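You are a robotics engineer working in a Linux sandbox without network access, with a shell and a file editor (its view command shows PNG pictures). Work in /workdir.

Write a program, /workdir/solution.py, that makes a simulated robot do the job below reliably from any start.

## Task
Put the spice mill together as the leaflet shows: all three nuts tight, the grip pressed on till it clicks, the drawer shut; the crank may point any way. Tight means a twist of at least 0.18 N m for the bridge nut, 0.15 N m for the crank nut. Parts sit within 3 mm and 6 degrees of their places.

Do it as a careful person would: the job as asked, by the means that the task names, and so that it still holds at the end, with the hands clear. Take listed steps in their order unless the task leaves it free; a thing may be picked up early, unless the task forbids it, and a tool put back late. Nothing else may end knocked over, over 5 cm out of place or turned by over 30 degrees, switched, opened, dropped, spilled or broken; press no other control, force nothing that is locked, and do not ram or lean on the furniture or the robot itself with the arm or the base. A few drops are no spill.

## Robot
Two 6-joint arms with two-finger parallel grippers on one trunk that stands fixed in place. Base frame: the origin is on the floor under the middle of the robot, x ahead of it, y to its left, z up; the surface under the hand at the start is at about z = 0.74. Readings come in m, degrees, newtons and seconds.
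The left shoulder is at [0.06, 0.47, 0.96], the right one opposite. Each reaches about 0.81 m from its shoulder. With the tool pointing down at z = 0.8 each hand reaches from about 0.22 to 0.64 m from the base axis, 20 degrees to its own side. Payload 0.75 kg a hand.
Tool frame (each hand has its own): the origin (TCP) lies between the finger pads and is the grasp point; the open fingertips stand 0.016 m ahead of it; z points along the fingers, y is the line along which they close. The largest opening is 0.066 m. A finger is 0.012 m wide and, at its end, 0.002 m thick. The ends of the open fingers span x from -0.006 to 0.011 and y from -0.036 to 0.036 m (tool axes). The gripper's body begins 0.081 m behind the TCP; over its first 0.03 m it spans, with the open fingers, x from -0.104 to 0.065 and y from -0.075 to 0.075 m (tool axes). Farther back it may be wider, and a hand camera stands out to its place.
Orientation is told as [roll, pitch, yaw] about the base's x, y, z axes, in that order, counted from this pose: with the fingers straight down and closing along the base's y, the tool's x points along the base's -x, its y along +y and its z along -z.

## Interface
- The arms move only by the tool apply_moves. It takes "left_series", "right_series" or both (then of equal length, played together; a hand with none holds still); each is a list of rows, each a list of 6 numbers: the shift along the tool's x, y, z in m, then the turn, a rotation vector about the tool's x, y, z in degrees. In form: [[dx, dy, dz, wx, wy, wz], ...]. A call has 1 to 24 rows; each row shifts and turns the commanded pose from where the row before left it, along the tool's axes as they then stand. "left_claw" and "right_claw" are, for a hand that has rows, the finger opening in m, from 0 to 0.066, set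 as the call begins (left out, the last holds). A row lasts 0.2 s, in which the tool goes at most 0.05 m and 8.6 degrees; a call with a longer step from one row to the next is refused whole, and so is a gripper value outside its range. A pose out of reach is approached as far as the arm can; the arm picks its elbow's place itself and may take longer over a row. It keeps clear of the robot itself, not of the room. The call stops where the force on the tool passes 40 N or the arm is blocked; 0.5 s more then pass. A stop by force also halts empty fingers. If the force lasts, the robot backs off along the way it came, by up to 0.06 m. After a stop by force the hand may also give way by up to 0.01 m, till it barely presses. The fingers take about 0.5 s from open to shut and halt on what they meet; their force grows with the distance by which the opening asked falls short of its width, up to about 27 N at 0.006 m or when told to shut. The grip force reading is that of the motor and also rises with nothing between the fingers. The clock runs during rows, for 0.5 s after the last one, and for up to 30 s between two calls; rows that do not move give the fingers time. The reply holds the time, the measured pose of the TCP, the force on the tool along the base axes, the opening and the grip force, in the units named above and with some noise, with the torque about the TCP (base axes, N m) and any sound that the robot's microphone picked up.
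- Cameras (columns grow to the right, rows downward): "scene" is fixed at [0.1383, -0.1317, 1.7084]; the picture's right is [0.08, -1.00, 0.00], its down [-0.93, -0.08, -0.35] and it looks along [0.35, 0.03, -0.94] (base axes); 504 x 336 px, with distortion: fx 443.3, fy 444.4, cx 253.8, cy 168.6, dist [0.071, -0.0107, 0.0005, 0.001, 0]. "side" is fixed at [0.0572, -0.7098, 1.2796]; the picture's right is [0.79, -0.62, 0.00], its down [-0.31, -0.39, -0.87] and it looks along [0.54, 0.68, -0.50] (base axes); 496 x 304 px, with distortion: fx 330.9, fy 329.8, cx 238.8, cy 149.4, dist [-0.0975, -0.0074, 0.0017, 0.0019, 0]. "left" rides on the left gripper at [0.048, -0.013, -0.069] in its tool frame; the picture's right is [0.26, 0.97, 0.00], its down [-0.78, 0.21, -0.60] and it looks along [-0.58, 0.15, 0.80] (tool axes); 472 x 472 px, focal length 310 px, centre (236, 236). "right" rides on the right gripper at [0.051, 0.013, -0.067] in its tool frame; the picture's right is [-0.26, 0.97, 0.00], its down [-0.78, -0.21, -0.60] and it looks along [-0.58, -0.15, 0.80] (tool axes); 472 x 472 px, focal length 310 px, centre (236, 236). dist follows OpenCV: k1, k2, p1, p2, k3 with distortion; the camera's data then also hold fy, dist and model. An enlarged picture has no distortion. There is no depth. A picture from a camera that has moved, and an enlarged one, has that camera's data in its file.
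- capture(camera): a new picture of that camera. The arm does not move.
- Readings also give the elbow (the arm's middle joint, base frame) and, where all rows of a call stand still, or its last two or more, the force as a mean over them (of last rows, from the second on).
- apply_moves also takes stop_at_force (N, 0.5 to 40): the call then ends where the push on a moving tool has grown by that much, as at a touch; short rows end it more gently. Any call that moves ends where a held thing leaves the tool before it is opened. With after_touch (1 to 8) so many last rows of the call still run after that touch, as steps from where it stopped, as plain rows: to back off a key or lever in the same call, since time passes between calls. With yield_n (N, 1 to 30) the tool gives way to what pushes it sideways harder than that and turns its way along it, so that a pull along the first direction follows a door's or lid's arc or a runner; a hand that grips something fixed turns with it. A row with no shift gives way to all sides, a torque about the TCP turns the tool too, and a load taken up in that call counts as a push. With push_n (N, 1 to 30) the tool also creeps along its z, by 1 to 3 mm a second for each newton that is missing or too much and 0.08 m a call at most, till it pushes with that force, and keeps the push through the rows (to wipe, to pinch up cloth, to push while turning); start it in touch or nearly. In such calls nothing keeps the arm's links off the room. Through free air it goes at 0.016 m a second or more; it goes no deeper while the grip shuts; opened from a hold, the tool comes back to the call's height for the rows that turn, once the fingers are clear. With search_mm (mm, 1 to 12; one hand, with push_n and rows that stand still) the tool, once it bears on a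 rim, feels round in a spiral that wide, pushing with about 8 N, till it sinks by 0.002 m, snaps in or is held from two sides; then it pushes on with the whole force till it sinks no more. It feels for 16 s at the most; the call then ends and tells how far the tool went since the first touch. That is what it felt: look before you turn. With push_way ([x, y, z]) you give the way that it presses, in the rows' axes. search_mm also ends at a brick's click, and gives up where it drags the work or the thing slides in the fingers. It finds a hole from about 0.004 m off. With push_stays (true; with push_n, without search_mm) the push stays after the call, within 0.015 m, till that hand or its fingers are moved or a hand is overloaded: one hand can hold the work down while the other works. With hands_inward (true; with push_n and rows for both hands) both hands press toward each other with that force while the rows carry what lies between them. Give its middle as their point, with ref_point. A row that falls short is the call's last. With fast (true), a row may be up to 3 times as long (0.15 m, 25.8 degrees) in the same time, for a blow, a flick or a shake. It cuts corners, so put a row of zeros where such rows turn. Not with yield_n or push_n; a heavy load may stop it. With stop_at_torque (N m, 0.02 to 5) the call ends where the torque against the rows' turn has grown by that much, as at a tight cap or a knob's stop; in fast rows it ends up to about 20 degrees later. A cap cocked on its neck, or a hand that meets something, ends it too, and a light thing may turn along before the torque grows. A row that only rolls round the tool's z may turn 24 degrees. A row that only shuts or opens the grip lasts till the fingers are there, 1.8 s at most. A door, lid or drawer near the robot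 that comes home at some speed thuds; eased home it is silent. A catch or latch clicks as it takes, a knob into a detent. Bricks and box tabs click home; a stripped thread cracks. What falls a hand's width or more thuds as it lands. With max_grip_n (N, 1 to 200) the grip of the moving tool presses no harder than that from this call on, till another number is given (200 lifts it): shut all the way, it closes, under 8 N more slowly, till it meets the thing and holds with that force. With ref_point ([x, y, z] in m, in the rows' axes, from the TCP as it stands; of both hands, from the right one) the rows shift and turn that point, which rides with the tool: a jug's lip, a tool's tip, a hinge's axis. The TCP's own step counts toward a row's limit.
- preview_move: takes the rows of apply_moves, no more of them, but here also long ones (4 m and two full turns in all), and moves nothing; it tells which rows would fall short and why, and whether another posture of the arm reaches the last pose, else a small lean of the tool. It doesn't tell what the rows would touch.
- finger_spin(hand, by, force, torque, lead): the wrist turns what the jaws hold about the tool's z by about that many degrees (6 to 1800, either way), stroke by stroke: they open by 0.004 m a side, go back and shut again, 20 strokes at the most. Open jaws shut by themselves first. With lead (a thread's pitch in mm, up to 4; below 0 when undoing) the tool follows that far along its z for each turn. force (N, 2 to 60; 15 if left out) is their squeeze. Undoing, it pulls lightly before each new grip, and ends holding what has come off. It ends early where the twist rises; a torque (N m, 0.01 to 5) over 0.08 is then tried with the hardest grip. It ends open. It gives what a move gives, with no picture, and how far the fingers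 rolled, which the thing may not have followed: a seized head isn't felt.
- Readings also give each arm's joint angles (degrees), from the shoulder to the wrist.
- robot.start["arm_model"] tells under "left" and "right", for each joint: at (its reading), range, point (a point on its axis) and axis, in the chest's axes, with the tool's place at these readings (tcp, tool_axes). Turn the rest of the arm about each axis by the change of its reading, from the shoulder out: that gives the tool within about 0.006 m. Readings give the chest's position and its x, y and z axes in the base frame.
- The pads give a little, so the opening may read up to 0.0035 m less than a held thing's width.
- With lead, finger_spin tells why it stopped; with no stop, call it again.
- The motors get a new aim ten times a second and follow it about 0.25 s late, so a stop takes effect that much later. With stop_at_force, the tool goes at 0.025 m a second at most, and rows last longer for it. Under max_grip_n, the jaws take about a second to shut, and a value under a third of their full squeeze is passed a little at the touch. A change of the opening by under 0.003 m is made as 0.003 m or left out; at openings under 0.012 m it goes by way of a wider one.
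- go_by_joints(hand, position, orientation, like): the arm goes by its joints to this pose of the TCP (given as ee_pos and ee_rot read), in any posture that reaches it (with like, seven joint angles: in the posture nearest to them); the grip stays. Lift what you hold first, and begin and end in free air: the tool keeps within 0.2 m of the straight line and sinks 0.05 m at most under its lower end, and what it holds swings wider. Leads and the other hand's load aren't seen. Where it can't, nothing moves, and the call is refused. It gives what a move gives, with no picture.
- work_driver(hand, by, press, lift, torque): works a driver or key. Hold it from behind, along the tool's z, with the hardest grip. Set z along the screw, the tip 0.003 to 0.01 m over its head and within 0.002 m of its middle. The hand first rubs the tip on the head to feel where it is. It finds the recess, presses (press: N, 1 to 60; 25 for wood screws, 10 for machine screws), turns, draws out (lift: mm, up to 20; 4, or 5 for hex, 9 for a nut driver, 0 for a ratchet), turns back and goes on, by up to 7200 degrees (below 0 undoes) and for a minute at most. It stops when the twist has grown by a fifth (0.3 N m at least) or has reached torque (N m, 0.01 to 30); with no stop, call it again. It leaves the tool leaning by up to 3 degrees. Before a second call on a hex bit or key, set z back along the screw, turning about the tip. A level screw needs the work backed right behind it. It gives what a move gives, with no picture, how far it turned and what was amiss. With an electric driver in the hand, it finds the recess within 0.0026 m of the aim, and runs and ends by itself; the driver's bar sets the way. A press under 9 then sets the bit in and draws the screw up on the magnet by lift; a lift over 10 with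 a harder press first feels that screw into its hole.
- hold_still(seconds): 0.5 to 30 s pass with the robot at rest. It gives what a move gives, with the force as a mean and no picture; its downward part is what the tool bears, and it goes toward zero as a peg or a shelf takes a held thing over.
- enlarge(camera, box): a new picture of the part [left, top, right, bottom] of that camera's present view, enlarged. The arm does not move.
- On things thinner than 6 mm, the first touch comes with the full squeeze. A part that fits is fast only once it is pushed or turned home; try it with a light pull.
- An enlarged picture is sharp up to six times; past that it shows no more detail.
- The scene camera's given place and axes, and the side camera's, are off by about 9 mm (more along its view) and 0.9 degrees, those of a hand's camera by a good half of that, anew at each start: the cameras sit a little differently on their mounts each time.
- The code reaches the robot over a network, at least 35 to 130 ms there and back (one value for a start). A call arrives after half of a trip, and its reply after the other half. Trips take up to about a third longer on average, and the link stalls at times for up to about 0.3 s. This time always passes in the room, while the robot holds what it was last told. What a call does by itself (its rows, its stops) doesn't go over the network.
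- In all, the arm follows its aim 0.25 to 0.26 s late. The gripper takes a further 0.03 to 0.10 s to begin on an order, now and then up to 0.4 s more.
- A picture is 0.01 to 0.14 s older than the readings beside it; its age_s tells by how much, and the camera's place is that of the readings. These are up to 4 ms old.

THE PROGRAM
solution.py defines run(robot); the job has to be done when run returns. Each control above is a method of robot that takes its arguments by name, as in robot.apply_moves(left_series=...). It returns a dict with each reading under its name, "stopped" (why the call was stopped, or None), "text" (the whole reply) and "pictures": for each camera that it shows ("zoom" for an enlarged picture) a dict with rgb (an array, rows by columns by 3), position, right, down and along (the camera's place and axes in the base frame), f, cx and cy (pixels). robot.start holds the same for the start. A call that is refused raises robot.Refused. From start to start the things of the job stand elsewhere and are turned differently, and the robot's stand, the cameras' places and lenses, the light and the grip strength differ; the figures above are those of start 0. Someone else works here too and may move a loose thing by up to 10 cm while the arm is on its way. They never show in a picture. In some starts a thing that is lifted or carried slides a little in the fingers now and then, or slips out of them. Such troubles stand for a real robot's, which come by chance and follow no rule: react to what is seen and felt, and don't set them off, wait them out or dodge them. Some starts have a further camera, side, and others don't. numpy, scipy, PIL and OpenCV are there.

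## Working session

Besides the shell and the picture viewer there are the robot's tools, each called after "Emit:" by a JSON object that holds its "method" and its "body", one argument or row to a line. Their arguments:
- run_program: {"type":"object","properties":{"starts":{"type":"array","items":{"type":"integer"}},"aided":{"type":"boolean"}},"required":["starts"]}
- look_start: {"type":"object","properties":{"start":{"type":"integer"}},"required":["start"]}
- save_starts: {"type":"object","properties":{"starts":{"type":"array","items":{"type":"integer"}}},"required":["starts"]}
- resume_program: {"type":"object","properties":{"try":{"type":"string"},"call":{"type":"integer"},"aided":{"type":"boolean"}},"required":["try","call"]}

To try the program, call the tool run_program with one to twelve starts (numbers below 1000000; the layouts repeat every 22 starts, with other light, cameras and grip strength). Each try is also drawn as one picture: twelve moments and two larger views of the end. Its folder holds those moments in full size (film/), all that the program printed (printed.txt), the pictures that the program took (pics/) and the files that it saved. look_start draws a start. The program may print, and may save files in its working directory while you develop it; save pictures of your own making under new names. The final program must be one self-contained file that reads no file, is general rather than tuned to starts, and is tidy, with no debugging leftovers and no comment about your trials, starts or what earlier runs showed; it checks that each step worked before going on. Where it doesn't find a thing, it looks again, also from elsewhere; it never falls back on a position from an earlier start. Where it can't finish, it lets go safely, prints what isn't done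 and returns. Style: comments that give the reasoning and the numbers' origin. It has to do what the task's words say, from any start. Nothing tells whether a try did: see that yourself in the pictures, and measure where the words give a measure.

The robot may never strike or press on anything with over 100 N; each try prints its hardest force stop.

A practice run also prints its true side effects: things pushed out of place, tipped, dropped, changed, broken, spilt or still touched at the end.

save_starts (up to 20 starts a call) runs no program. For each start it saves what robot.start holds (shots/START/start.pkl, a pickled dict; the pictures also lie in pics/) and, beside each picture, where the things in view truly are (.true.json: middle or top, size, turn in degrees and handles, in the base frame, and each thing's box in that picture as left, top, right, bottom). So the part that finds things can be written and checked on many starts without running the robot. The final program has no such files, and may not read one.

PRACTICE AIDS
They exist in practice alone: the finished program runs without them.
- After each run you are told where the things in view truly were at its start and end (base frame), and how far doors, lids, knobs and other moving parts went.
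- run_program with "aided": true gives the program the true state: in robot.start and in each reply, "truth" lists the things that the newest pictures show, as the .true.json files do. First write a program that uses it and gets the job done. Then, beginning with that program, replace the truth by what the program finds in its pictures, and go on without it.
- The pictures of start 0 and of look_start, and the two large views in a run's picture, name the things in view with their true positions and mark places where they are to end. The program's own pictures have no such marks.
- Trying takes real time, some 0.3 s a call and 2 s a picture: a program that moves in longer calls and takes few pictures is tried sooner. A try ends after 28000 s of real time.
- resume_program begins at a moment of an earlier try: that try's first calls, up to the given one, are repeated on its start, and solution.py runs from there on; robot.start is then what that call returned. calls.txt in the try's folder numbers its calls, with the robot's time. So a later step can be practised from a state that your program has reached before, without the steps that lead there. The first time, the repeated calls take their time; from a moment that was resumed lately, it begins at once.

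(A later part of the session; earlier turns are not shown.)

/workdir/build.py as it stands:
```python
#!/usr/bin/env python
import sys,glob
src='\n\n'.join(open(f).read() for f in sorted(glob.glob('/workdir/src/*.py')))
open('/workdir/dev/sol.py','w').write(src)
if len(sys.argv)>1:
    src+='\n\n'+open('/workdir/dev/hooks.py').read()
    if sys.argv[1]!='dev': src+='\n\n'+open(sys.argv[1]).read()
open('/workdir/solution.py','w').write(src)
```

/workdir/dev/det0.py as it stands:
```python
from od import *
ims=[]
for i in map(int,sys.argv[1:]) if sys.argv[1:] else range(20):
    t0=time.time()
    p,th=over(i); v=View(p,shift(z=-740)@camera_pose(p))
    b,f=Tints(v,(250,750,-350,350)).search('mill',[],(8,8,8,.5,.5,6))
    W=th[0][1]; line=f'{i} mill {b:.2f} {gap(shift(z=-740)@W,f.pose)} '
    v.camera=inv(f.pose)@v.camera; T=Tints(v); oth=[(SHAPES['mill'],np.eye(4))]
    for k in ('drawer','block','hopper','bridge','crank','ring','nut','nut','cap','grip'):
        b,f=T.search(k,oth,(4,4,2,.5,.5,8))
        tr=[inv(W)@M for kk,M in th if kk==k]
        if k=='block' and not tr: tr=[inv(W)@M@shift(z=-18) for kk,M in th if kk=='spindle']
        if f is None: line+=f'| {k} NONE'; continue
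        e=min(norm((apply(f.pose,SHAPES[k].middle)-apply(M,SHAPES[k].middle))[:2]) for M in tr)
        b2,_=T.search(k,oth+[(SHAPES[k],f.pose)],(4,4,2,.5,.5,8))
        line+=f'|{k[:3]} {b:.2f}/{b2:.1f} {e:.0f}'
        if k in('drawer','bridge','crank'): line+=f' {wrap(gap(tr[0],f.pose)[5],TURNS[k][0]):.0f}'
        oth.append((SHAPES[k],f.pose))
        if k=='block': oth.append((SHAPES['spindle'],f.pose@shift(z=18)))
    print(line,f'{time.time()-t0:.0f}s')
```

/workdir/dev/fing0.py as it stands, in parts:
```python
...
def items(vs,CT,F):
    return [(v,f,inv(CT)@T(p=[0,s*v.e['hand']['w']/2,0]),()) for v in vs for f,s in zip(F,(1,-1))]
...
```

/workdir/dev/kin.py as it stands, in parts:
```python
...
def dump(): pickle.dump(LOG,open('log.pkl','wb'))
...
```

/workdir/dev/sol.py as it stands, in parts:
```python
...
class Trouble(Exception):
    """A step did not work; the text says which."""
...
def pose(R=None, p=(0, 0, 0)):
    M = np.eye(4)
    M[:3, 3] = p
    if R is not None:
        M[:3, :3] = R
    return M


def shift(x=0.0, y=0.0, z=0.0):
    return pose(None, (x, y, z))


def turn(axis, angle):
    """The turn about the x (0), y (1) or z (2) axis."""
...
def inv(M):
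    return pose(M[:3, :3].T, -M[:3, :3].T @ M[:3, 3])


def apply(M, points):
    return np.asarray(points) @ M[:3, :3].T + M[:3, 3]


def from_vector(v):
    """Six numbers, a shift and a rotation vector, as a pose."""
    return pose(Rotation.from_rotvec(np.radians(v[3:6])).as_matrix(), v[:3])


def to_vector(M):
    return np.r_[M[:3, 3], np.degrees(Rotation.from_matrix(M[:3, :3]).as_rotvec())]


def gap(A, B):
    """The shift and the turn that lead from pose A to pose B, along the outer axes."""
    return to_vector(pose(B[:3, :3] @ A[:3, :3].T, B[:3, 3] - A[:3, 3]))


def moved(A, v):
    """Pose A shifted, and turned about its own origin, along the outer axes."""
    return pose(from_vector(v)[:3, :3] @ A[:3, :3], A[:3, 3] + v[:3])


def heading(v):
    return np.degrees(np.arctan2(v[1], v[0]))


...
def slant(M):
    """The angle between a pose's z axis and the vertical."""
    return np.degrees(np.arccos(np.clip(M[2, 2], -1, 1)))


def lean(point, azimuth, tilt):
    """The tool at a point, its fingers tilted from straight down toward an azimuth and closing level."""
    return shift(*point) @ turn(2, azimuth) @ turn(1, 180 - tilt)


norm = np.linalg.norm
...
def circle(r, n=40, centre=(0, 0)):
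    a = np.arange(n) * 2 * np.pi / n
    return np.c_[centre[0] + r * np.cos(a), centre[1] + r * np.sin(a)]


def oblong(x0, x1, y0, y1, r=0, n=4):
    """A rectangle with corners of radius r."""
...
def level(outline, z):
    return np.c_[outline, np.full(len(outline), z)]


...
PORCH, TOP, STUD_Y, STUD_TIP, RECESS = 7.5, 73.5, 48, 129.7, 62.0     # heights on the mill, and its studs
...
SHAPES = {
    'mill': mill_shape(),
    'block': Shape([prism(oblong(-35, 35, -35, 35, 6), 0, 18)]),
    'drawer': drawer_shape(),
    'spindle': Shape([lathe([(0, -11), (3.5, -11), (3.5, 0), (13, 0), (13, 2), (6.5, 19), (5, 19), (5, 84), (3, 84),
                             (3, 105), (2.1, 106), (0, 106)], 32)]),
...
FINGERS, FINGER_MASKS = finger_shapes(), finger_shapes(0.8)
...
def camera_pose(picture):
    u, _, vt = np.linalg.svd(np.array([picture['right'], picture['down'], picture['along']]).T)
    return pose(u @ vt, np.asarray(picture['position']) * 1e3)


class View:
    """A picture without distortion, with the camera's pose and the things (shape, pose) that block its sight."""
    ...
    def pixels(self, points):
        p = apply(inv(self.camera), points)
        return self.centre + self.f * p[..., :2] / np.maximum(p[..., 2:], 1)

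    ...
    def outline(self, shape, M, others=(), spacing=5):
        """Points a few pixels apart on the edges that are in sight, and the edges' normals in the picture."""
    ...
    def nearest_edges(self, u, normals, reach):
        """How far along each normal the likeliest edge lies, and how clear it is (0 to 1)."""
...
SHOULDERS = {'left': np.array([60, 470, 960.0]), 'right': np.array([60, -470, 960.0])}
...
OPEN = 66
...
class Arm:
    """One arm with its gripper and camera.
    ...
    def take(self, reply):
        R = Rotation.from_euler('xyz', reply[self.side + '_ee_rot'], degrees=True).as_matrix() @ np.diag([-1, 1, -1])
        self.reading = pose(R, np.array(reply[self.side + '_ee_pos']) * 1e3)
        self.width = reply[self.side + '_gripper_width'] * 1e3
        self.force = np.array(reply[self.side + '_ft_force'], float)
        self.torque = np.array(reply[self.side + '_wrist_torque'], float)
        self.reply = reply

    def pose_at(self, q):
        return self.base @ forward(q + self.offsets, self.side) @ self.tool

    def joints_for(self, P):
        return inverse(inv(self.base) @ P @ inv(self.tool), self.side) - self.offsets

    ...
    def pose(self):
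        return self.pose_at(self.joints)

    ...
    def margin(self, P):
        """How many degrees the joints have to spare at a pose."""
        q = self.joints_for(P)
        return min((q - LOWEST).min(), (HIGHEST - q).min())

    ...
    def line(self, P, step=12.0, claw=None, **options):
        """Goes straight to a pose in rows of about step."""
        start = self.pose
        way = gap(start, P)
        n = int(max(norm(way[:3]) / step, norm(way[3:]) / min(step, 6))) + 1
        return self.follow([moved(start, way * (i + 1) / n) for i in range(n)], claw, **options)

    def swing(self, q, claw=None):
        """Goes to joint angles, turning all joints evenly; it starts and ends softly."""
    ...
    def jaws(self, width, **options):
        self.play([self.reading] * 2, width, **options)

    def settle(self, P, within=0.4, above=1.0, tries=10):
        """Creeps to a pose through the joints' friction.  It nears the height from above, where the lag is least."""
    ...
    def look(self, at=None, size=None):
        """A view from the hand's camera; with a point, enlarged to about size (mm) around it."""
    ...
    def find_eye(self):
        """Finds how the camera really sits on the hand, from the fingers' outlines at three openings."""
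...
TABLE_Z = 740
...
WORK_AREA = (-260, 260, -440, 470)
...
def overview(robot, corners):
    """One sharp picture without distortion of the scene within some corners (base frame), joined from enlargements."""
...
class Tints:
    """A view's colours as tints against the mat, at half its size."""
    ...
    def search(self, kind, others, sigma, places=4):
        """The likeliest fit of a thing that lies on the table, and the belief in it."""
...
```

```bash
cd /workdir
cat > src/40_plan.py <<'E'
# ---------------------------------------------------------------------------------------------------------------
# Room: what the hand must keep clear of, and the grasps
# ---------------------------------------------------------------------------------------------------------------

def post(r, z0, z1, x=0, y=0):
    return x - r, x + r, y - r, y + r, z0, z1, r


# Boxes (x0, x1, y0, y1, z0, z1, radius of the upright edges) that enclose each thing.
SOLIDS = {
    'mill': [(-84, 56, -66, 66, 0, PORCH, 6), (-42, 42, -46, 46, 0, TOP, 0), (-48, 48, -60, 60, 58, TOP, 6),
             *(post(r, TOP, z, y=y) for y in (-STUD_Y, STUD_Y) for r, z in ((3, STUD_TIP), (6, TOP + 4)))],
    'block': [(-35, 35, -35, 35, 0, 18, 6)],
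    'drawer': [(-36, 36, -29, 29, 0, 31, 0), (-54, -36, -9, 9, 7, 24, 3)],
    'spindle': [post(13, 0, 10), post(5, -11, 106)],
    'ring': [post(21, 0, 26)],
    'hopper': [post(34, 17, 34), post(29, 0, 17)],
    'bridge': [(-60, 60, -12, 12, 0, 14, 11)],
    'nut': [post(13, 0, 16)],
    'crank': [post(11, 0, 11.5), (0, 79, -7, 7, 0, 9.5, 6), post(3, 0, 24.5, x=70)],
    'cap': [post(12.5, 0, 18)],
    'grip': [post(13.4, 9, 33), post(10, 0, 9)],
    # The leaflet stands on the y axis and leans back toward +x.
    'leaflet': [(0, 200, -212, 212, 0, 90, 0), (20, 200, -212, 212, 0, 180, 0), (40, 200, -212, 212, 0, 270, 0)],
}


def grid(x0, x1, y0, y1, z0, z1, step):
    """Points on the faces of a box."""
    axes = [np.linspace(a, b, int((b - a) / step) + 2) for a, b in ((x0, x1), (y0, y1), (z0, z1))]
    points = np.stack(np.meshgrid(*axes), -1).reshape(-1, 3)
    return points[((points == (x0, y0, z0)) | (points == (x1, y1, z1))).any(1)]


def finger_points():
    """Points on the finger at +y when shut; its sections are (z, x0, x1, y0, y1)."""
    sections = np.array([(-81, -25, 25, 5, 26), (-55, -32, 32, 5, 27), (-35, -23, 16, 4, 25), (16, -5, 6, 0, 2)])
    rows = [[np.interp(z, sections[:, 0], column) for column in sections.T[1:]] + [z, z]
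            for z in np.linspace(-81, 16, 17)]
    return np.unique(np.vstack([grid(*row, 7) for row in rows]), axis=0)


FINGER_POINTS = finger_points()
# The fingers' rail, the hand's camera, the wrist, and the large camera mount.
HAND_POINTS = np.vstack([grid(-24, 24, -76, 76, -107, -80, 10), grid(25, 66, -24, 24, -92, -66, 10),
                         grid(-34, 34, -28, 28, -215, -107, 14), grid(-110, -34, -34, 34, -152, -103, 14)])


class Thing:
    def __init__(self, kind, M):
        self.kind, self.pose, self.shape = kind, M, SHAPES.get(kind)

    @property
    def middle(self):
        return apply(self.pose, self.shape.middle)


class Room:
    """The table and some things on it."""

    def __init__(self, things):
        self.boxes = []
        for thing in things:
            for *bounds, r in SOLIDS[thing.kind]:
                low, high = np.array(bounds[::2], float), np.array(bounds[1::2], float)
                self.boxes.append((inv(thing.pose @ shift(*(low + high) / 2)), (high - low) / 2 - (r, r, 0), r))

    def distance(self, points, limit=30.0):
        """The least distance from some points to the things, up to a limit."""
        middle = (points.min(0) + points.max(0)) / 2
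        radius = norm(points - middle, axis=1).max()
        for frame, half, r in self.boxes:
            if norm(np.maximum(abs(apply(frame, middle)) - half, 0)) - r - radius < limit:
                d = abs(apply(frame, points)) - half
                flat = np.hypot(*np.maximum(d[:, :2], 0).T) + np.minimum(d[:, :2].max(1), 0) - r
                both = np.hypot(np.maximum(flat, 0), np.maximum(d[:, 2], 0)) + np.minimum(np.maximum(flat, d[:, 2]), 0)
                limit = min(limit, both.min())
        return limit

    def clearance(self, P, opening):
        """How near the hand comes to anything.  Only the fingertips are let near the table."""
        finger = FINGER_POINTS + (0, opening / 2, 0)
        fingers, hand = apply(P, np.vstack([finger, finger * (1, -1, 1)])), apply(P, HAND_POINTS)
        return min(self.distance(fingers), self.distance(hand) - 2, hand[:, 2].min() - 2, 8 * fingers[:, 2].min())


class Grasp:
    """The tool's pose on a part, the part's width there, the opening to come with, and how little it is liked."""

    def __init__(self, M, width, opening, cost):
        self.pose, self.width, self.opening, self.cost = M, width, opening, cost


PAD = 9         # how far ahead of the TCP the fingers bear on a part: they taper, and meet it near their tips
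TILTS = (10, 20, 30, 38, 45, 52)


def pinch(point, azimuth, tilt, width, cost=0.0, spare=16):
    return Grasp(lean(point, azimuth, tilt) @ shift(z=-PAD), width, min(width + spare, OPEN), cost + abs(tilt - 25) / 30)


def grasps_for(kind):
    if kind == 'drawer':
        return [pinch((-22, 0, 16), 0, tilt, 58) for tilt in TILTS]
    if kind == 'spindle':
        return [pinch((0, 0, 66), 0, tilt, 10, spare=24) for tilt in TILTS]
    if kind == 'ring':
        return [pinch((0, 0, 21), 0, tilt, 42) for tilt in TILTS]
    if kind == 'hopper':
        # Wider than the jaws open, it is taken by its wall, which flares by 14 degrees near the rim.
        return [Grasp(shift(0, side * 31.6, 29) @ turn(0, -side * 14) @ lean((0, 0, 0), 0, tilt) @ shift(z=-PAD - 1),
                      3, 22, tilt / 30) for side in (1, -1) for tilt in (0, *TILTS)]
    if kind == 'bridge':
        return [pinch((x, 0, 10), 0, tilt, 24, abs(x) / 30) for x in (0, -20, 20) for tilt in TILTS]
    if kind == 'nut':
        return [pinch((0, 0, 11), 0, tilt, 26) for tilt in TILTS]
    if kind == 'cap':
        return [pinch((0, 0, 11), 0, tilt, 25) for tilt in TILTS]
    if kind == 'crank':
        return [pinch((24, 0, 9), azimuth, tilt, 14) for azimuth in (0, 180) for tilt in TILTS]
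    return [pinch((0, 0, 22), 0, tilt, 26.8, -abs(tilt - 25) / 30 + abs(tilt - 45) / 30) for tilt in (30, 45, 60, 75)]
E
cat > src/60_job.py <<'E'
# ---------------------------------------------------------------------------------------------------------------
# Knowing where things are, and getting about among them
# ---------------------------------------------------------------------------------------------------------------

PARKED = {'left': np.array([20, -20, 97, 0, 100, 0.0]), 'right': np.array([-20, -20, 97, 0, 100, 0.0])}
MIDDLE = np.array([0, 0, TOP])          # of the mill
LOOSE = ('drawer', 'block', 'hopper', 'bridge', 'crank', 'ring', 'nut', 'nut', 'cap', 'grip')


class Cell:
    """The two arms and the things on the table."""

    def __init__(self, robot):
        self.robot = robot
        self.arms = [Arm(robot, side) for side in SHOULDERS]
        self.mill = Thing('mill', np.eye(4))
        self.things = [self.mill]
        self.sightings = []

    def room(self, *without):
        return Room([t for t in self.things if t not in without])

    def scenery(self, *without):
        return [(t.shape, t.pose) for t in self.things if t.shape and t not in without]

    # ----- calibration -----

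    def find_mill(self):
        """Finds the mill in the overview, and so where the robot and the scene camera stand in its frame."""
        x0, x1, y0, y1 = area = (300, 720, -300, 300)       # where both arms can work on it
        picture = overview(self.robot, level(oblong(x0 - 100, x1 + 100, y0 - 100, y1 + 100), TABLE_Z))
        view = View(picture, shift(z=-TABLE_Z) @ camera_pose(picture))
        belief, found = Tints(view, area).search('mill', [], (8, 8, 8, 0.5, 0.5, 6))
        if belief < 0.45:
            raise Trouble('the mill was not found')
        self.scene = inv(found.pose) @ view.camera
        self.base = shift(z=-TABLE_Z) @ turn(2, -heading(found.pose[:2, 0])) @ shift(*-found.pose[:2, 3])
        self.unknowns = np.zeros(28)
        self.solve()

    def solve(self):
        """Fits the robot's place, and each arm's joint offsets and tool offset, to all sightings of the mill."""
        def adopt(x):
            for i, arm in enumerate(self.arms):
                arm.base = shift(*x[:3]) @ turn(2, x[3]) @ self.base
                arm.offsets, arm.tool = x[4 + 12 * i:10 + 12 * i], from_vector(x[10 + 12 * i:16 + 12 * i])

        def errors(x):
            adopt(x)
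            frame = shift(*MIDDLE)
            rest = [root @ to_vector(inv(frame) @ arm.pose_at(q) @ mill @ frame) for arm, q, mill, root in self.sightings]
            spread = np.r_[25, 25, 3, 1, np.tile([1, 1.5, 2, 3, 3, 3, 2, 2, 2, 0.5, 0.5, 0.5], 2)]
            return np.concatenate([*rest, x / spread])

        self.unknowns = least_squares(errors, self.unknowns, loss='soft_l1', f_scale=2, xtol=1e-4).x
        adopt(self.unknowns)

    def see_mill(self, arm, sigma=(3, 3, 3, 0.7, 0.7, 0.7), view=None):
        """Where the mill is by this arm's reckoning, here and now; None if it is not made out."""
        view = view or arm.look()
        frame = shift(*MIDDLE)
        found = locate(view, self.mill.shape, np.eye(4), sigma, frame, self.scenery(self.mill))
        if found.score < 0.5 or found.count < 60:
            return None
        # What the arm's model leaves unexplained, 0.5 mm and 0.15 degrees, bounds the worth of a sighting.
        spread = np.linalg.inv(found.weight + 1e-6 * np.eye(6)) + np.diag(np.repeat([0.5, 0.15], 3) ** 2)
        root = np.linalg.cholesky(np.linalg.inv(spread)).T
        self.sightings.append((arm, view.joints, inv(arm.pose_at(view.joints)) @ found.pose, root))
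        return found.pose

    def calibrate(self, arm):
        """Looks at the mill in postures that differ in every joint."""
        outward = heading(-arm.shoulder)
        seen = 0
        for tilt, aside, twist, distance in ((25, 0, 0, 190), (40, 30, 0, 170), (10, 35, 25, 170), (5, 0, -30, 150),
                                             (20, -35, -20, 170), (40, -30, 15, 160), (45, 0, 0, 150), (25, 0, 0, 130)):
            # The camera sees best what lies a little above the fingers' line.
            poses = [lean(MIDDLE, outward + aside * k, tilt + more) @ turn(2, twist * k) @ shift(30, 0, -distance - back)
                     for more, back, k in ((0, 0, 1), (8, 20, 1), (15, 40, 0.8), (20, 80, 0.6), (25, 120, 0.5))]
            poses = [P for P in poses if arm.margin(P) > 0 and self.room().clearance(P, OPEN) > 25]
            if poses:
                self.travel(arm, shift(z=15) @ poses[0])
                arm.line(poses[0])
                if self.see_mill(arm, (20, 20, 15, 3, 3, 3) if seen < 3 else (6, 6, 6, 1.5, 1.5, 1.5)) is not None:
                    seen += 1
                    self.solve()
        if seen < 4:
            raise Trouble(f'the {arm.side} camera did not make out the mill')

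    # ----- getting about -----

    def raised(self, arm, P, height):
        """A pose higher up, drawn in toward the shoulder as far as the reach asks."""
        inward = (arm.shoulder - P[:3, 3]) * (1, 1, 0)
        for share in np.arange(0, 0.3, 0.02):
            higher = shift(*inward * share + (0, 0, height)) @ P
            if arm.margin(higher) > -3:
                break
        return higher

    def travel(self, arm, P, claw=None):
        """Takes the hand, and what it holds, to a pose over all that is in the way."""
        room, start = self.room(*[arm.held[0]] if arm.held else []), arm.pose
        opening = max(arm.width, claw or 0)

        def clearance(M):
            if arm.held is None:
                return room.clearance(M, opening)
            load = apply(M @ arm.held[1], arm.held[0].shape.points)
            return min(room.clearance(M, opening), room.distance(load), load[:, 2].min())

        def shortfall(route):
            stops, worst = [arm.joints, *route], 0
            for a, b in zip(stops, stops[1:]):
                for t in np.linspace(0, 1, int(abs(b - a).max() / 2) + 2)[1:]:
                    M = arm.pose_at(a + (b - a) * t)
                    # The arm strays the more, the farther it is from either end.
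                    wanted = min(25, *(c + 0.2 * norm(M[:3, 3] - end[:3, 3]) for c, end in ends))
                    worst = max(worst, wanted - clearance(M))
            return worst

        ends, best = [(clearance(M), M) for M in (start, P)], None
        for height in (0, 60, 110, 160, 210, 260, 310):
            route = [arm.joints_for(self.raised(arm, M, height - M[2, 3])) for M in (start, P) if height > M[2, 3] + 15]
            route.append(arm.joints_for(P))
            short = shortfall(route)
            if best is None or short < best[0]:
                best = short, route
            if short < 2:
                break
        for q in best[1]:
            if not arm.swing(q, claw):
                raise Trouble(f'the {arm.side} arm was stopped on its way: {arm.reply["stopped"]}')

    def park(self, arm):
        if abs(arm.joints - PARKED[arm.side]).max() > 6:
            self.travel(arm, arm.pose_at(PARKED[arm.side]))
E
cat > dev/hooks.py <<'E'
# ======== dev hooks ========
import pickle, os, sys, json
np.set_printoptions(precision=2,suppress=True,linewidth=200)
NAMES={'spice drawer':'drawer','burr spindle':'spindle','ring burr':'ring','copper hopper':'hopper','mill bridge':'bridge','mill crank':'crank','bridge nut':'nut','crank nut':'cap','crank grip':'grip','spindle block':'block'}
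class Rec:
    """counts calls, keeps a log of the moves"""
    def __init__(s,robot,n=0): s.r=robot; s.start=robot.start; s.Refused=robot.Refused; s.n=n; s.t=0; s.log=open('moves.txt','w')
    def __getattr__(s,name):
        f=getattr(s.r,name)
        def g(**k):
            r=f(**k); s.n+=1; s.t=r.get('t',s.t)
            if name not in('capture','enlarge'):
                for side in ('left','right'):
                    if side+'_series' in k or k.get('hand')==side or name=='hold_still':
                        rows=np.array(k.get(side+'_series',[[0]*6])); 
                        print(s.n,r['t'],name[:5],side[0],len(rows),(rows.sum(0)*[1e3,1e3,1e3,1,1,1]).round(1),{a:b for a,b in k.items() if 'series' not in a},'->',r[side+'_ee_pos'],r[side+'_ee_rot'],'F',r[side+'_ft_force'],'T',r[side+'_wrist_torque'],'w',r[side+'_gripper_width'],r[side+'_grasp_force'],extra(r),file=s.log,flush=True)
                if extra(r): print('   !',s.n,extra(r))
            return r
        return g
def extra(r): return {k:v for k,v in r.items() if not k.startswith(('left_','right_','chest')) and k not in('t','text','pictures','truth') and v} or ''
ROBOT=[None]; NPIC=[0]
def dbg(view,items,tag):
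    sc=2 if view.size.max()<600 else 1
    im=cv2.resize(view.rgb[:,:,::-1],None,fx=sc,fy=sc,interpolation=cv2.INTER_CUBIC)
    for shape,M,oth in items:
        P,n=view.outline(shape,M,oth,4)
        if len(P)==0: continue
        u=view.pixels(P); off,w=view.nearest_edges(u,n,2)
        for p,o,k in zip(u,off,w): cv2.circle(im,tuple(np.int32(((p+0.5)*sc-0.5)*8)),7,(0,255,0) if abs(o)<1 and k>0.3 else (255,0,255),-1,cv2.LINE_AA,3)
    cv2.imwrite(f'd{ROBOT[0].n:04d}_{tag}.jpg',im)
KIND={id(s):k for k,s in SHAPES.items()}
_locate=locate
def locate(view,shape,expected,sigma,frame=None,others=(),*a,**k):
    f=_locate(view,shape,expected,sigma,frame,others,*a,**k); tag=KIND.get(id(shape),'x')
    dbg(view,[(shape,f.pose,others)],tag)
    c=shift(*shape.middle) if tag=='mill' else np.eye(4)
    print(f'   see {ROBOT[0].n} {tag} {f.score:.2f} n{f.count} d',gap(expected@c,f.pose@c))
    pickle.dump(dict(rgb=view.rgb,f=view.f,centre=view.centre,camera=view.camera,blockers=[(KIND.get(id(s),'finger%d'%(s is FINGER_MASKS[1])),M) for s,M in view.blockers],expected=expected,found=f.pose,sigma=sigma,frame=frame,others=[(KIND.get(id(s)),M) for s,M in others]),open(f'v{ROBOT[0].n:04d}_{tag}.pkl','wb'))
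    return f
def snap(arm,tag,at=None,size=None):
    v=arm.look(at,size); cv2.imwrite(f's{ROBOT[0].n:04d}_{tag}.jpg',v.rgb[:,:,::-1]); return v
def scene_snap(cell,tag,at=(0,0,100),half=130,cam='scene'):
    lens=cell.robot.start['pictures'][cam] if cam in cell.robot.start['pictures'] else cell.lenses[cam]
    v=View(lens,cell.arms[0].base@camera_pose(lens)); u=v.pixels(np.array(at,float)); h=half*v.f/norm(v.camera[:3,3]-at)
    r=cell.robot.enlarge(camera=cam,box=[int(x) for x in (u[0]-h*1.3,u[1]-h,u[0]+h*1.3,u[1]+h)])
    cv2.imwrite(f's{ROBOT[0].n:04d}_{tag}.jpg',r['pictures']['zoom']['rgb'][:,:,::-1]); return r
def truth(cell,*kinds):
    r=cell.robot.capture(camera='scene'); t=r.get('truth') or []; t=t['things'] if isinstance(t,dict) else t
    for x in t:
        if NAMES.get(x['name']) in kinds: print('   TRUTH',x['name'],apply(cell.truebase,np.array(x['centre'])*1e3),'size',np.array(x['size'])*1e3,'yaw',x['yaw'],{k:v for k,v in x.items() if k not in('name','centre','size','yaw','box')})
class Pk(pickle.Pickler):
    def persistent_id(s,o):
        if isinstance(o,Rec): return 'robot'
        if isinstance(o,Shape): return KIND.get(id(o))
    def reducer_override(s,o):
        if isinstance(o,type) and globals().get(o.__name__) is o: return (str,('CLS:'+o.__name__,))
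        return NotImplemented
def state(o,memo):
    if isinstance(o,Rec): return ('@robot',)
    if isinstance(o,Shape): return ('@shape',KIND.get(id(o)))
    if type(o).__name__ in globals() and hasattr(o,'__dict__'):
        if id(o) not in memo: memo[id(o)]=d={'@cls':type(o).__name__}; d.update({k:state(v,memo) for k,v in o.__dict__.items()})
        return memo[id(o)]
    if type(o) in(list,tuple): return type(o)(state(v,memo) for v in o)
    if type(o) is dict: return {k:state(v,memo) for k,v in o.items()}
    return o
def unstate(o,robot,memo):
    if type(o) is tuple and o and isinstance(o[0],str) and o[0]=='@robot': return robot
    if type(o) is tuple and o and isinstance(o[0],str) and o[0]=='@shape': return SHAPES.get(o[1])
    if type(o) is dict and '@cls' in o:
        if id(o) not in memo:
            c=globals()['Job' if o['@cls']=='Cell' and 'Job' in globals() else o['@cls']]; memo[id(o)]=x=c.__new__(c); x.__dict__.update({k:unstate(v,robot,memo) for k,v in o.items() if k!='@cls'})
        return memo[id(o)]
    if type(o) in(list,tuple): return type(o)(unstate(v,robot,memo) for v in o)
    if type(o) is dict: return {k:unstate(v,robot,memo) for k,v in o.items()}
    return o
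def save(cell,tag):
    cell.arms[0].take(cell.robot.hold_still(seconds=0.5))
    pickle.dump((cell.robot.n,state(cell,{}),cell.robot.start),open(f'ck_{tag}.pkl','wb')); print(f'CHECKPOINT {tag} call {cell.robot.n} t {cell.robot.t} wall {time.time()-T0:.0f}')
def restore(robot,path):
    n,st,start=pickle.load(open(path,'rb')); r=Rec(robot,n); ROBOT[0]=r; cell=unstate(st,r,{})
    for a in cell.arms: a.take(robot.start)
    r.start=start
    return cell
T0=time.time()
E
cat > dev/x1.py <<'E'
def run(robot):
    robot=ROBOT[0]=Rec(robot); cell=Cell(robot)
    for a in cell.arms: a.swing(PARKED[a.side])
    cell.find_mill()
    LAY=pickle.load(open('/workdir/dev/layouts.pkl','rb'))
    m=min((l['mill'] for l in LAY.values()),key=lambda m:norm(np.array(m[:2])+cell.base[:2,3])); cell.truebase=shift(-m[0],-m[1],-740)
    picture=overview(robot,apply(inv(cell.base),level(oblong(*WORK_AREA),0))); T=Tints(View(picture,cell.scene))
    t=robot.capture(camera='scene')['truth']; t=t['things'] if isinstance(t,dict) else t
    for k in LOOSE:
        b,f=T.search(k,cell.scenery(),(4,4,2,.5,.5,8)); M=f.pose
        if k=='ring': M=shift(*apply(cell.truebase,[np.array(x['centre'])*1e3 for x in t if x['name']=='ring burr'][0])[:2])
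        cell.things.append(Thing(k,M)); print(k,round(b,2),to_vector(M))
        if k=='block': cell.things.append(Thing('spindle',M@shift(z=18)))
    for a in cell.arms:
        cell.travel(a,lean((-150,100 if a.side=='left' else -100,300),heading(-a.shoulder),0))
        print('eye',a.find_eye(),a.eye[:3,3]); cell.calibrate(a); cell.park(a)
    print(cell.unknowns,to_vector(cell.arms[0].base),to_vector(cell.truebase))
    for arm,q,mill,root in cell.sightings: print(arm.side,q,to_vector(shift(z=-TOP)@arm.pose_at(q)@mill@shift(z=TOP)))
    save(cell,'cal')
E
./build.py dev/x1.py
```

```text
(no output)
```

Emit:
{"method": "run_program", "body": {
  "starts": [9],
  "aided": true
}}

```text
start 9: the program ran to its end; ended at 95 s after 84 calls; force stops 0; side effects: none; picture: runs/014_start9/film.png
truly, at the start (base frame, m): spice drawer middle [0.352, 0.106, 0.756], turned 100.0 degrees; burr spindle middle [0.499, 0.277, 0.805], turned -103.0 degrees; ring burr middle [0.298, 0.246, 0.753], turned -163.0 degrees; copper hopper middle [0.479, 0.4, 0.757], turned -138.0 degrees; mill bridge middle [0.352, -0.193, 0.747], turned 40.0 degrees; mill crank middle [0.503, -0.181, 0.752], turned 138.0 degrees; bridge nut middle [0.427, -0.095, 0.748], turned -69.0 degrees; bridge nut middle [0.268, -0.071, 0.748], turned 22.0 degrees; crank nut middle [0.507, -0.082, 0.749], turned -9.0 degrees; crank grip middle [0.291, 0.023, 0.752], turned -125.0 degrees; spindle block middle [0.499, 0.277, 0.749], turned -103.0 degrees
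truly, at the end (base frame, m): spice drawer middle [0.352, 0.106, 0.756], turned 100.0 degrees; burr spindle middle [0.499, 0.277, 0.805], turned -103.0 degrees; ring burr middle [0.298, 0.246, 0.753], turned -163.0 degrees; copper hopper middle [0.479, 0.4, 0.757], turned -138.0 degrees; mill bridge middle [0.352, -0.193, 0.747], turned 40.0 degrees; mill crank middle [0.503, -0.181, 0.752], turned 138.0 degrees; bridge nut middle [0.427, -0.095, 0.748], turned -69.0 degrees; bridge nut middle [0.268, -0.071, 0.748], turned 22.0 degrees; crank nut middle [0.507, -0.082, 0.749], turned -9.0 degrees; crank grip middle [0.291, 0.023, 0.752], turned -125.0 degrees; drip dish middle [0.337, 0.64, 0.748], turned -90.0 degrees; steel infuser middle [0.447, 0.61, 0.763], turned -90.0 degrees; cacao vial middle [0.527, -0.62, 0.784], turned -69.0 degrees; small oak shelf middle [0.439, 0.76, 0.747], turned -90.0 degrees; drip nozzle middle [0.571, 0.61, 0.768], turned -90.0 degrees
2 mill 0.79 n339 d [-0.14 -0.94 -0.12 -0.09 -0.27 -0.11]
   ! 73 {"right joints allow a turn about the tool's z of": [100.0, -240.0]}
   ! 74 {"right joints allow a turn about the tool's z of": [100.0, -240.0]}
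   see 75 mill 0.84 n378 d [-1.03 -0.87 -0.21 -0.05 -0.34  0.01]
   ! 76 {"right joints allow a turn about the tool's z of": [180.0, -170.0]}
   ! 77 {"right joints allow a turn about the tool's z of": [180.0, -170.0]}
   see 78 mill 0.82 n383 d [-0.29 -0.91  0.11 -0.21 -0.01  0.14]
   ! 79 {"right joints allow a turn about the tool's z of": [170.0, -170.0]}
   ! 80 {"right joints allow a turn about the tool's z of": [170.0, -170.0]}
   see 81 mill 0.78 n426 d [-0.06 -0.61  0.9  -0.1   0.04 -0.04]
   ! 82 {"right joints allow a turn about the tool's z of": [170.0, -170.0]}
   ! 83 {"right joints allow a turn about the tool's z of": [170.0, -170.0]}
[ 18.21 -23.56  -0.85  -0.46   2.47  -0.07  -0.18  -4.97   1.7    1.4    4.02   0.43  -1.26   0.26   0.25   0.04  -0.01  -0.05  -0.38   0.86   0.09   1.71   3.83  -0.36  -0.02  -0.45   0.16   0.05] [-537.28  -80.03 -740.85    0.      0.     -0.31] [-536.77  -80.33 -740.      0.      0.      0.  ]
left [-39.72  20.05  82.63   0.01  52.46   0.02] [ 0.12  0.05  0.04  0.02 -0.09  0.08]
left [-60.29  18.05  99.71  51.61  41.93 -80.35] [-0.06 -0.02 -0.23  0.14 -0.08  0.02]
left [-46.15  41.61  44.55  11.25  85.28 -15.15] [-0.06  0.02 -0.16 -0.07 -0.06  0.05]
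left [-42.8   49.    31.55   5.4   92.44 -32.91] [ 0.02  0.14  0.15 -0.04 -0.04  0.1 ]
left [-32.45  28.58  69.83 -10.09  66.17  27.09] [-0.12 -0.24  0.25 -0.08  0.02 -0.08]
left [-23.43  18.93  99.66 -42.62  39.1   93.34] [-0.06 -0.13  0.02  0.26  0.01 -0.01]
left [-41.73  23.42  88.05   5.52  41.86  -2.17] [ 0.14  0.05 -0.05  0.07  0.01  0.07]
right [49.1  34.91 58.28 -0.09 61.73  0.04] [ 0.36  0.64 -0.42  0.13 -0.24 -0.07]
right [ 34.56  39.54  65.27  34.94  50.85 -64.78] [ 0.19  0.05  0.08 -0.15  0.05  0.03]
right [ 40.46  51.02  28.34  13.69  82.25 -18.55] [-0.28  0.46  0.52 -0.    0.07  0.04]
right [ 48.31  36.47  48.1   -0.62  70.16 -21.59] [-0.    0.13 -0.54 -0.23  0.04 -0.12]
right [ 60.28  50.31  31.5  -21.42  78.07  24.34] [ 0.22 -0.1  -0.47  0.03 -0.18 -0.14]
right [ 63.22  40.97  63.45 -35.44  50.49  72.47] [-0.12  0.   -0.13  0.04 -0.26 -0.06]
right [48.81 28.66 89.88  1.85 14.93 -5.21] [-0.12 -0.41  0.05 -0.15 -0.01  0.13]
right [49.07 49.26 41.91 -1.03 63.51 -2.83] [-0.05 -0.51  0.72 -0.09  0.03 -0.03]
CHECKPOINT cal call 84 t 95.4 wall 112
```

```bash
cd /workdir
sed -i "s/not in('t','text','pictures','truth') and v}/not in('t','text','pictures','truth') and v and 'allow' not in k}/" dev/hooks.py
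cat > src/70_handle.py <<'E'
# ---------------------------------------------------------------------------------------------------------------
# Choosing a grasp, picking a part up and setting it down
# ---------------------------------------------------------------------------------------------------------------

APPROACH = 55       # the hand comes in along its fingers from this far, where its camera sees all of a part


class Carry:
    """One way to move a part: arm, grasp, the part's turn about its own axis at the pick, and its pose at the end."""

    def __init__(self, cost, arm, grasp, spin, goal):
        self.cost, self.arm, self.grasp, self.spin, self.goal = cost, arm, grasp, spin, goal


def spins(kind):
    """The turns about a part's own axis that leave it as it is."""
    return range(0, 360, {'drawer': 360, 'crank': 360, 'bridge': 180, 'cap': 60}.get(kind, 15))


class Handler(Cell):
    def strain(self, arm, room, poses, opening):
        """How awkward some poses are, by the joints' margins and the hand's clearance; infinite if one won't do."""
        margin = arm.margin(poses[0])
        if margin > 0:
            margin = min(margin, *(arm.margin(P) + 2 for P in poses[1:]))
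        if margin <= 0:
            return np.inf
        clear = min(room.clearance(P, opening) for P in poses)
        if clear < 2.5:
            return np.inf
        q = arm.joints_for(poses[0])
        return max(0, 1 - margin / 10) + 2 * max(0, 1 - clear / 12) ** 2 + (abs(q[3]) + abs(q[5])) / 300

    def best_pick(self, arm, kind, M, grasp, room):
        options = []
        for spin in spins(kind):
            P = M @ turn(2, spin) @ grasp.pose
            # A lying part is taken with the jaws about level.
            if abs(P[2, 1]) < 0.3 and P[2, 2] < -0.3:
                path = [P, P @ shift(z=-18), P @ shift(z=-APPROACH), shift(z=25) @ P]
                options.append((self.strain(arm, room, path, grasp.opening) + 5 * abs(P[2, 1]) * (kind == 'grip'), spin))
        return min(options, default=(np.inf, 0))

    def best_place(self, arm, goals, rise, grasp, room):
        options = []
        for goal in goals:
            P = goal @ grasp.pose
            path = [P, P @ shift(z=-25), *(shift(z=rise * k) @ P for k in (0.25, 0.5, 1))]
            options.append((self.strain(arm, room, path, min(grasp.opening, grasp.width + 10)), goal))
        return min(options, key=lambda option: option[0])

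    def plan(self, thing, goals, rise):
        """The best way to carry a part straight to one of its goals."""
        room, carries = self.room(thing), []
        for arm in self.arms:
            for grasp in grasps_for(thing.kind):
                pick, spin = self.best_pick(arm, thing.kind, thing.pose, grasp, room)
                if pick < np.inf:
                    place, goal = self.best_place(arm, goals, rise, grasp, room)
                    carries.append(Carry(pick + place + grasp.cost, arm, grasp, spin, goal))
        return min(carries, key=lambda c: c.cost, default=None)

    def see_lying(self, arm, thing, spread):
        view = arm.look(thing.middle, 2.2 * thing.shape.radius + 4 * spread)
        sigma = (spread, spread, 1.5, 0.5, 0.5, spread if len(spins(thing.kind)) < 12 or thing.kind == 'grip' else 0.1)
        found = locate(view, thing.shape, thing.pose, sigma, others=self.scenery(thing))
        if found.score < 0.35:
            raise Trouble(f'the {thing.kind} is not where it was')
        thing.pose = found.pose

    def see_held(self, arm, spread=1.0):
        """Measures how the part sits in the fingers."""
        thing, held = arm.held
        view = arm.look(apply(arm.pose @ held, thing.shape.middle), 2.3 * thing.shape.radius)
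        tool = arm.pose
        # Between the pads it can slide, and turn about the line along which they close, far more than otherwise.
        found = locate(view, thing.shape, tool @ held, np.array([2, 0.7, 2, 2, 5, 2]) * spread, tool @ shift(z=PAD),
                       self.scenery(thing))
        arm.held = thing, inv(tool) @ found.pose
        return found

    def pick(self, thing, carry):
        arm, grasp = carry.arm, carry.grasp
        on_part = turn(2, carry.spin) @ grasp.pose
        self.travel(arm, shift(z=12) @ thing.pose @ on_part @ shift(z=-APPROACH), OPEN)
        arm.line(thing.pose @ on_part @ shift(z=-APPROACH))
        self.see_lying(arm, thing, 6)
        arm.line(thing.pose @ on_part @ shift(z=-28), 8)
        self.see_lying(arm, thing, 1.5)
        P = thing.pose @ on_part
        arm.settle(P @ shift(z=-20), 1, 2)
        arm.line(P @ shift(z=-9), 3, grasp.opening)
        arm.settle(P, 0.6)
        print('before', gap(P, arm.pose))
        arm.jaws(0, max_grip_n=200)
        print('width', arm.width, gap(P, arm.pose))
        arm.held = thing, inv(arm.pose) @ thing.pose @ turn(2, carry.spin)
        arm.line(shift(z=38) @ arm.pose, 6)
        self.see_held(arm)

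    def sink(self, arm, P, guided, step=3.0, press=9.0):
        """Lowers the hand to a pose and on till it is held up; within guided of the pose it no longer steers sideways.

        The arm gives 1 mm for about 0.35 N, so what it lags behind the rows tells the push.  Gives the height left.
        """
        lag = 0.0
        while lag < press:
            start = arm.pose
            way = gap(start, P)
            if way[2] > 4:
                break
            if -way[2] < guided or lag > 4:
                way *= 0
            way[2] = -step
            arm.line(moved(start, way), 1.5)
            lag = max(lag + step + (arm.pose - start)[2, 3], 0) * (1 if (start - arm.pose)[2, 3] < 0.5 * step else 0.5)
            print('    sink', gap(P, arm.pose), round(lag, 1), arm.force)
        return (arm.pose - P)[2, 3], lag

    def let_go(self, arm, lag, opening):
        thing, held = arm.held
        arm.line(shift(z=lag) @ arm.pose, 4)
        thing.pose, arm.held = arm.pose @ held, None
        arm.jaws(opening)
        arm.line(shift(z=6) @ arm.pose @ shift(z=-40), 6)
E
cat > dev/x2.py <<'E'
Job=Handler
def run(robot):
    c=restore(robot,'/workdir/runs/014_start9/ck_cal.pkl')
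    get=lambda k:[t for t in c.things if t.kind==k][0]
    def put(kind,seat,rise,entry,hover=8):
        t=get(kind); t0=time.time(); carry=c.plan(t,[seat@turn(2,a) for a in spins(kind)],rise); arm=carry.arm
        print('PLAN',kind,arm.side,round(carry.cost,2),180-slant(carry.grasp.pose),to_vector(carry.goal),time.time()-t0)
        for a in c.arms:
            if a is not arm: c.park(a)
        c.pick(t,carry)
        tool=lambda h,mill=np.eye(4): mill@shift(z=h)@carry.goal@inv(arm.held[1])
        c.travel(arm,tool(rise+20)); arm.line(tool(rise+6),6)
        mill=c.see_mill(arm); c.see_held(arm); mill=np.eye(4) if mill is None else mill
        arm.settle(tool(rise,mill),0.5,2)
        if rise>entry+hover:
            n=int((rise-entry-hover)/15)+1
            for h in np.linspace(rise,entry+hover,n+1)[1:]: arm.line(tool(h,mill),4)
        m=c.see_mill(arm); c.see_held(arm); mill=mill if m is None else m
        arm.settle(tool(entry+3,mill),0.3,1.5)
        left,lag=c.sink(arm,tool(0,mill),entry-2); print('LEFT',left,lag)
        c.see_held(arm); print('part at',to_vector(inv(mill)@arm.pose@arm.held[1]))
        c.let_go(arm,lag,min(carry.grasp.opening,carry.grasp.width+10)); snap(arm,kind); truth(c,kind); t.pose=carry.goal
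        save(c,kind)
    put('spindle',shift(z=RECESS),30,11)
    put('ring',shift(z=RECESS),115,19)
    put('hopper',shift(z=TOP),104,15)
E
./build.py dev/x2.py
```

```text
(no output)
```

Emit:
{"method": "resume_program", "body": {
  "try": "014_start9",
  "call": 84,
  "aided": true
}}

```text
start 9: the program ran to its end; ended at 306 s after 166 calls; force stops 0; side effects: none; picture: runs/015_start9/film.png
truly, at the start (base frame, m): spice drawer middle [0.352, 0.106, 0.756], turned 100.0 degrees; burr spindle middle [0.499, 0.277, 0.805], turned -103.0 degrees; ring burr middle [0.298, 0.246, 0.753], turned -163.0 degrees; copper hopper middle [0.479, 0.4, 0.757], turned -138.0 degrees; mill bridge middle [0.352, -0.193, 0.747], turned 40.0 degrees; mill crank middle [0.503, -0.181, 0.752], turned 138.0 degrees; bridge nut middle [0.427, -0.095, 0.748], turned -69.0 degrees; bridge nut middle [0.268, -0.071, 0.748], turned 22.0 degrees; crank nut middle [0.507, -0.082, 0.749], turned -9.0 degrees; crank grip middle [0.291, 0.023, 0.752], turned -125.0 degrees; spindle block middle [0.499, 0.277, 0.749], turned -103.0 degrees
truly, at the end (base frame, m): spice drawer middle [0.352, 0.106, 0.756], turned 100.0 degrees; burr spindle middle [0.537, 0.08, 0.845], turned -123.0 degrees; ring burr middle [0.536, 0.08, 0.811], turned -57.0 degrees; copper hopper middle [0.536, 0.08, 0.831], turned 159.0 degrees; mill bridge middle [0.352, -0.193, 0.747], turned 40.0 degrees; mill crank middle [0.503, -0.181, 0.752], turned 138.0 degrees; bridge nut middle [0.427, -0.095, 0.748], turned -69.0 degrees; bridge nut middle [0.268, -0.071, 0.748], turned 22.0 degrees; crank nut middle [0.507, -0.082, 0.749], turned -9.0 degrees; crank grip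 middle [0.291, 0.023, 0.752], turned -125.0 degrees; spindle block middle [0.492, 0.279, 0.749], turned -103.0 degrees; leaflet middle [0.777, 0.001, 0.873], turned -74.0 degrees; cacao vial middle [0.527, -0.62, 0.784], turned -69.0 degrees
50 {'left hand out of reach, approached as far as the arm can': 'row 18 (row 18: the arm is stretched; short by 0.004 m and 3.0 degrees)'}
   see 152 mill 0.76 n242 d [ 0.32 -0.58  0.53 -0.05 -0.13  0.12]
   see 153 ring 0.49 n508 d [-0.06 -0.07 -0.02 -0.19  0.05  0.46]
   ! 163 {'left hand out of reach, approached as far as the arm can': 'row 5 (row 5: the arm is stretched; short by 0.003 m and 0.0 degrees)'}
   see 170 mill 0.68 n361 d [-0.08  0.68  0.29 -0.02 -0.24  0.12]
   see 171 ring 0.54 n470 d [ 1.09  0.12  0.06  0.18 -2.95  1.18]
    sink [ 0.86 -0.37 14.95  0.01  0.04  0.08] 0.0 [ 3.3 -2.7 -2.4]
    sink [ 0.86 -0.45 13.82  0.01 -0.05  0.13] 1.9 [ 0.4 -1.  -1.6]
    sink [ 1.08 -0.72 10.8  -0.08 -0.15  0.29] 0.9 [ 2.4 -1.2  2.7]
    sink [ 1.62 -1.46 14.42 -0.4  -0.55  0.08] 7.5 [-2.8  2.9 -1.3]
    sink [ 1.64 -1.61 11.29 -0.41 -0.65  0.06] 3.7 [ 1.7 -1.8  5.6]
    sink [ 1.55 -1.71 11.37 -0.49 -0.74  0.28] 6.8 [-2.9  2.1  1.3]
    sink [ 1.66 -2.1  11.37 -0.5  -0.74  0.16] 9.8 [-1.7  0.1  4.6]
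LEFT 11.37393936610107 9.787975780492285
   see 189 ring 0.52 n468 d [ 0.03 -0.12  0.25 -0.21 -0.6   0.56]
part at [ 2.32 -2.8  73.79 -0.78 -1.36  0.69]
   TRUTH ring burr [ 0.23 -0.33 71.  ] size [42. 42. 26.] yaw -57.0 {'tilt': 0, 'foot_top_z': [0.798, 0.824]}
CHECKPOINT ring call 195 t 240.5 wall 275
PLAN hopper left 0.59 14.0 [  0.    0.   73.5  -0.   -0.  -90. ] 1.7167809009552002
   see 200 hopper 0.80 n584 d [-1.61 -0.41  1.91 -0.02  0.41  0.  ]
   see 202 hopper 0.77 n626 d [-0.18  0.08  0.31  0.02  0.07  0.  ]
before [ 0.34 -0.25 -0.3  -0.08  0.04  0.16]
width 3.2 [ 1.55 -0.51 -0.07 -0.04 -0.31  0.29]
   see 216 hopper 0.68 n502 d [ 1.31 -0.64  0.27  0.89 -0.07 -0.85]
   see 220 mill 0.86 n265 d [-0.74  0.01  0.24  0.09  0.32 -0.01]
   see 221 hopper 0.59 n496 d [-0.11 -0.06 -0.11  0.02  0.19 -0.2 ]
   see 229 mill 0.79 n328 d [ 0.34 -0.13  0.08  0.15  0.31  0.  ]
   see 230 hopper 0.64 n471 d [ 0.06 -0.01 -0.13  0.05  0.07 -0.22]
    sink [ 0.48  0.69 15.22  0.24 -0.02  0.14] 4.6 [-0.5  2.3 -1.2]
    sink [ 1.78 -0.5  15.74 -0.14 -0.44  0.09] 8.1 [-0.4  0.8 -2.4]
    sink [ 2.5  -1.62 14.32 -0.45 -0.67 -0.16] 9.7 [-0.1 -0.5 -0.6]
LEFT 14.322481787559937 9.721796362070833
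   see 244 hopper 0.64 n471 d [-0.02  0.01  0.01 -0.    0.03 -0.55]
part at [  2.55  -2.96  87.93   0.14  -0.8  -90.77]
   TRUTH copper hopper [-0.77 -0.33 91.  ] size [68. 68. 34.] yaw 159.0 {'tilt': 0, 'foot_top_z': [0.814, 0.848]}
CHECKPOINT hopper call 250 t 306.1 wall 365
```

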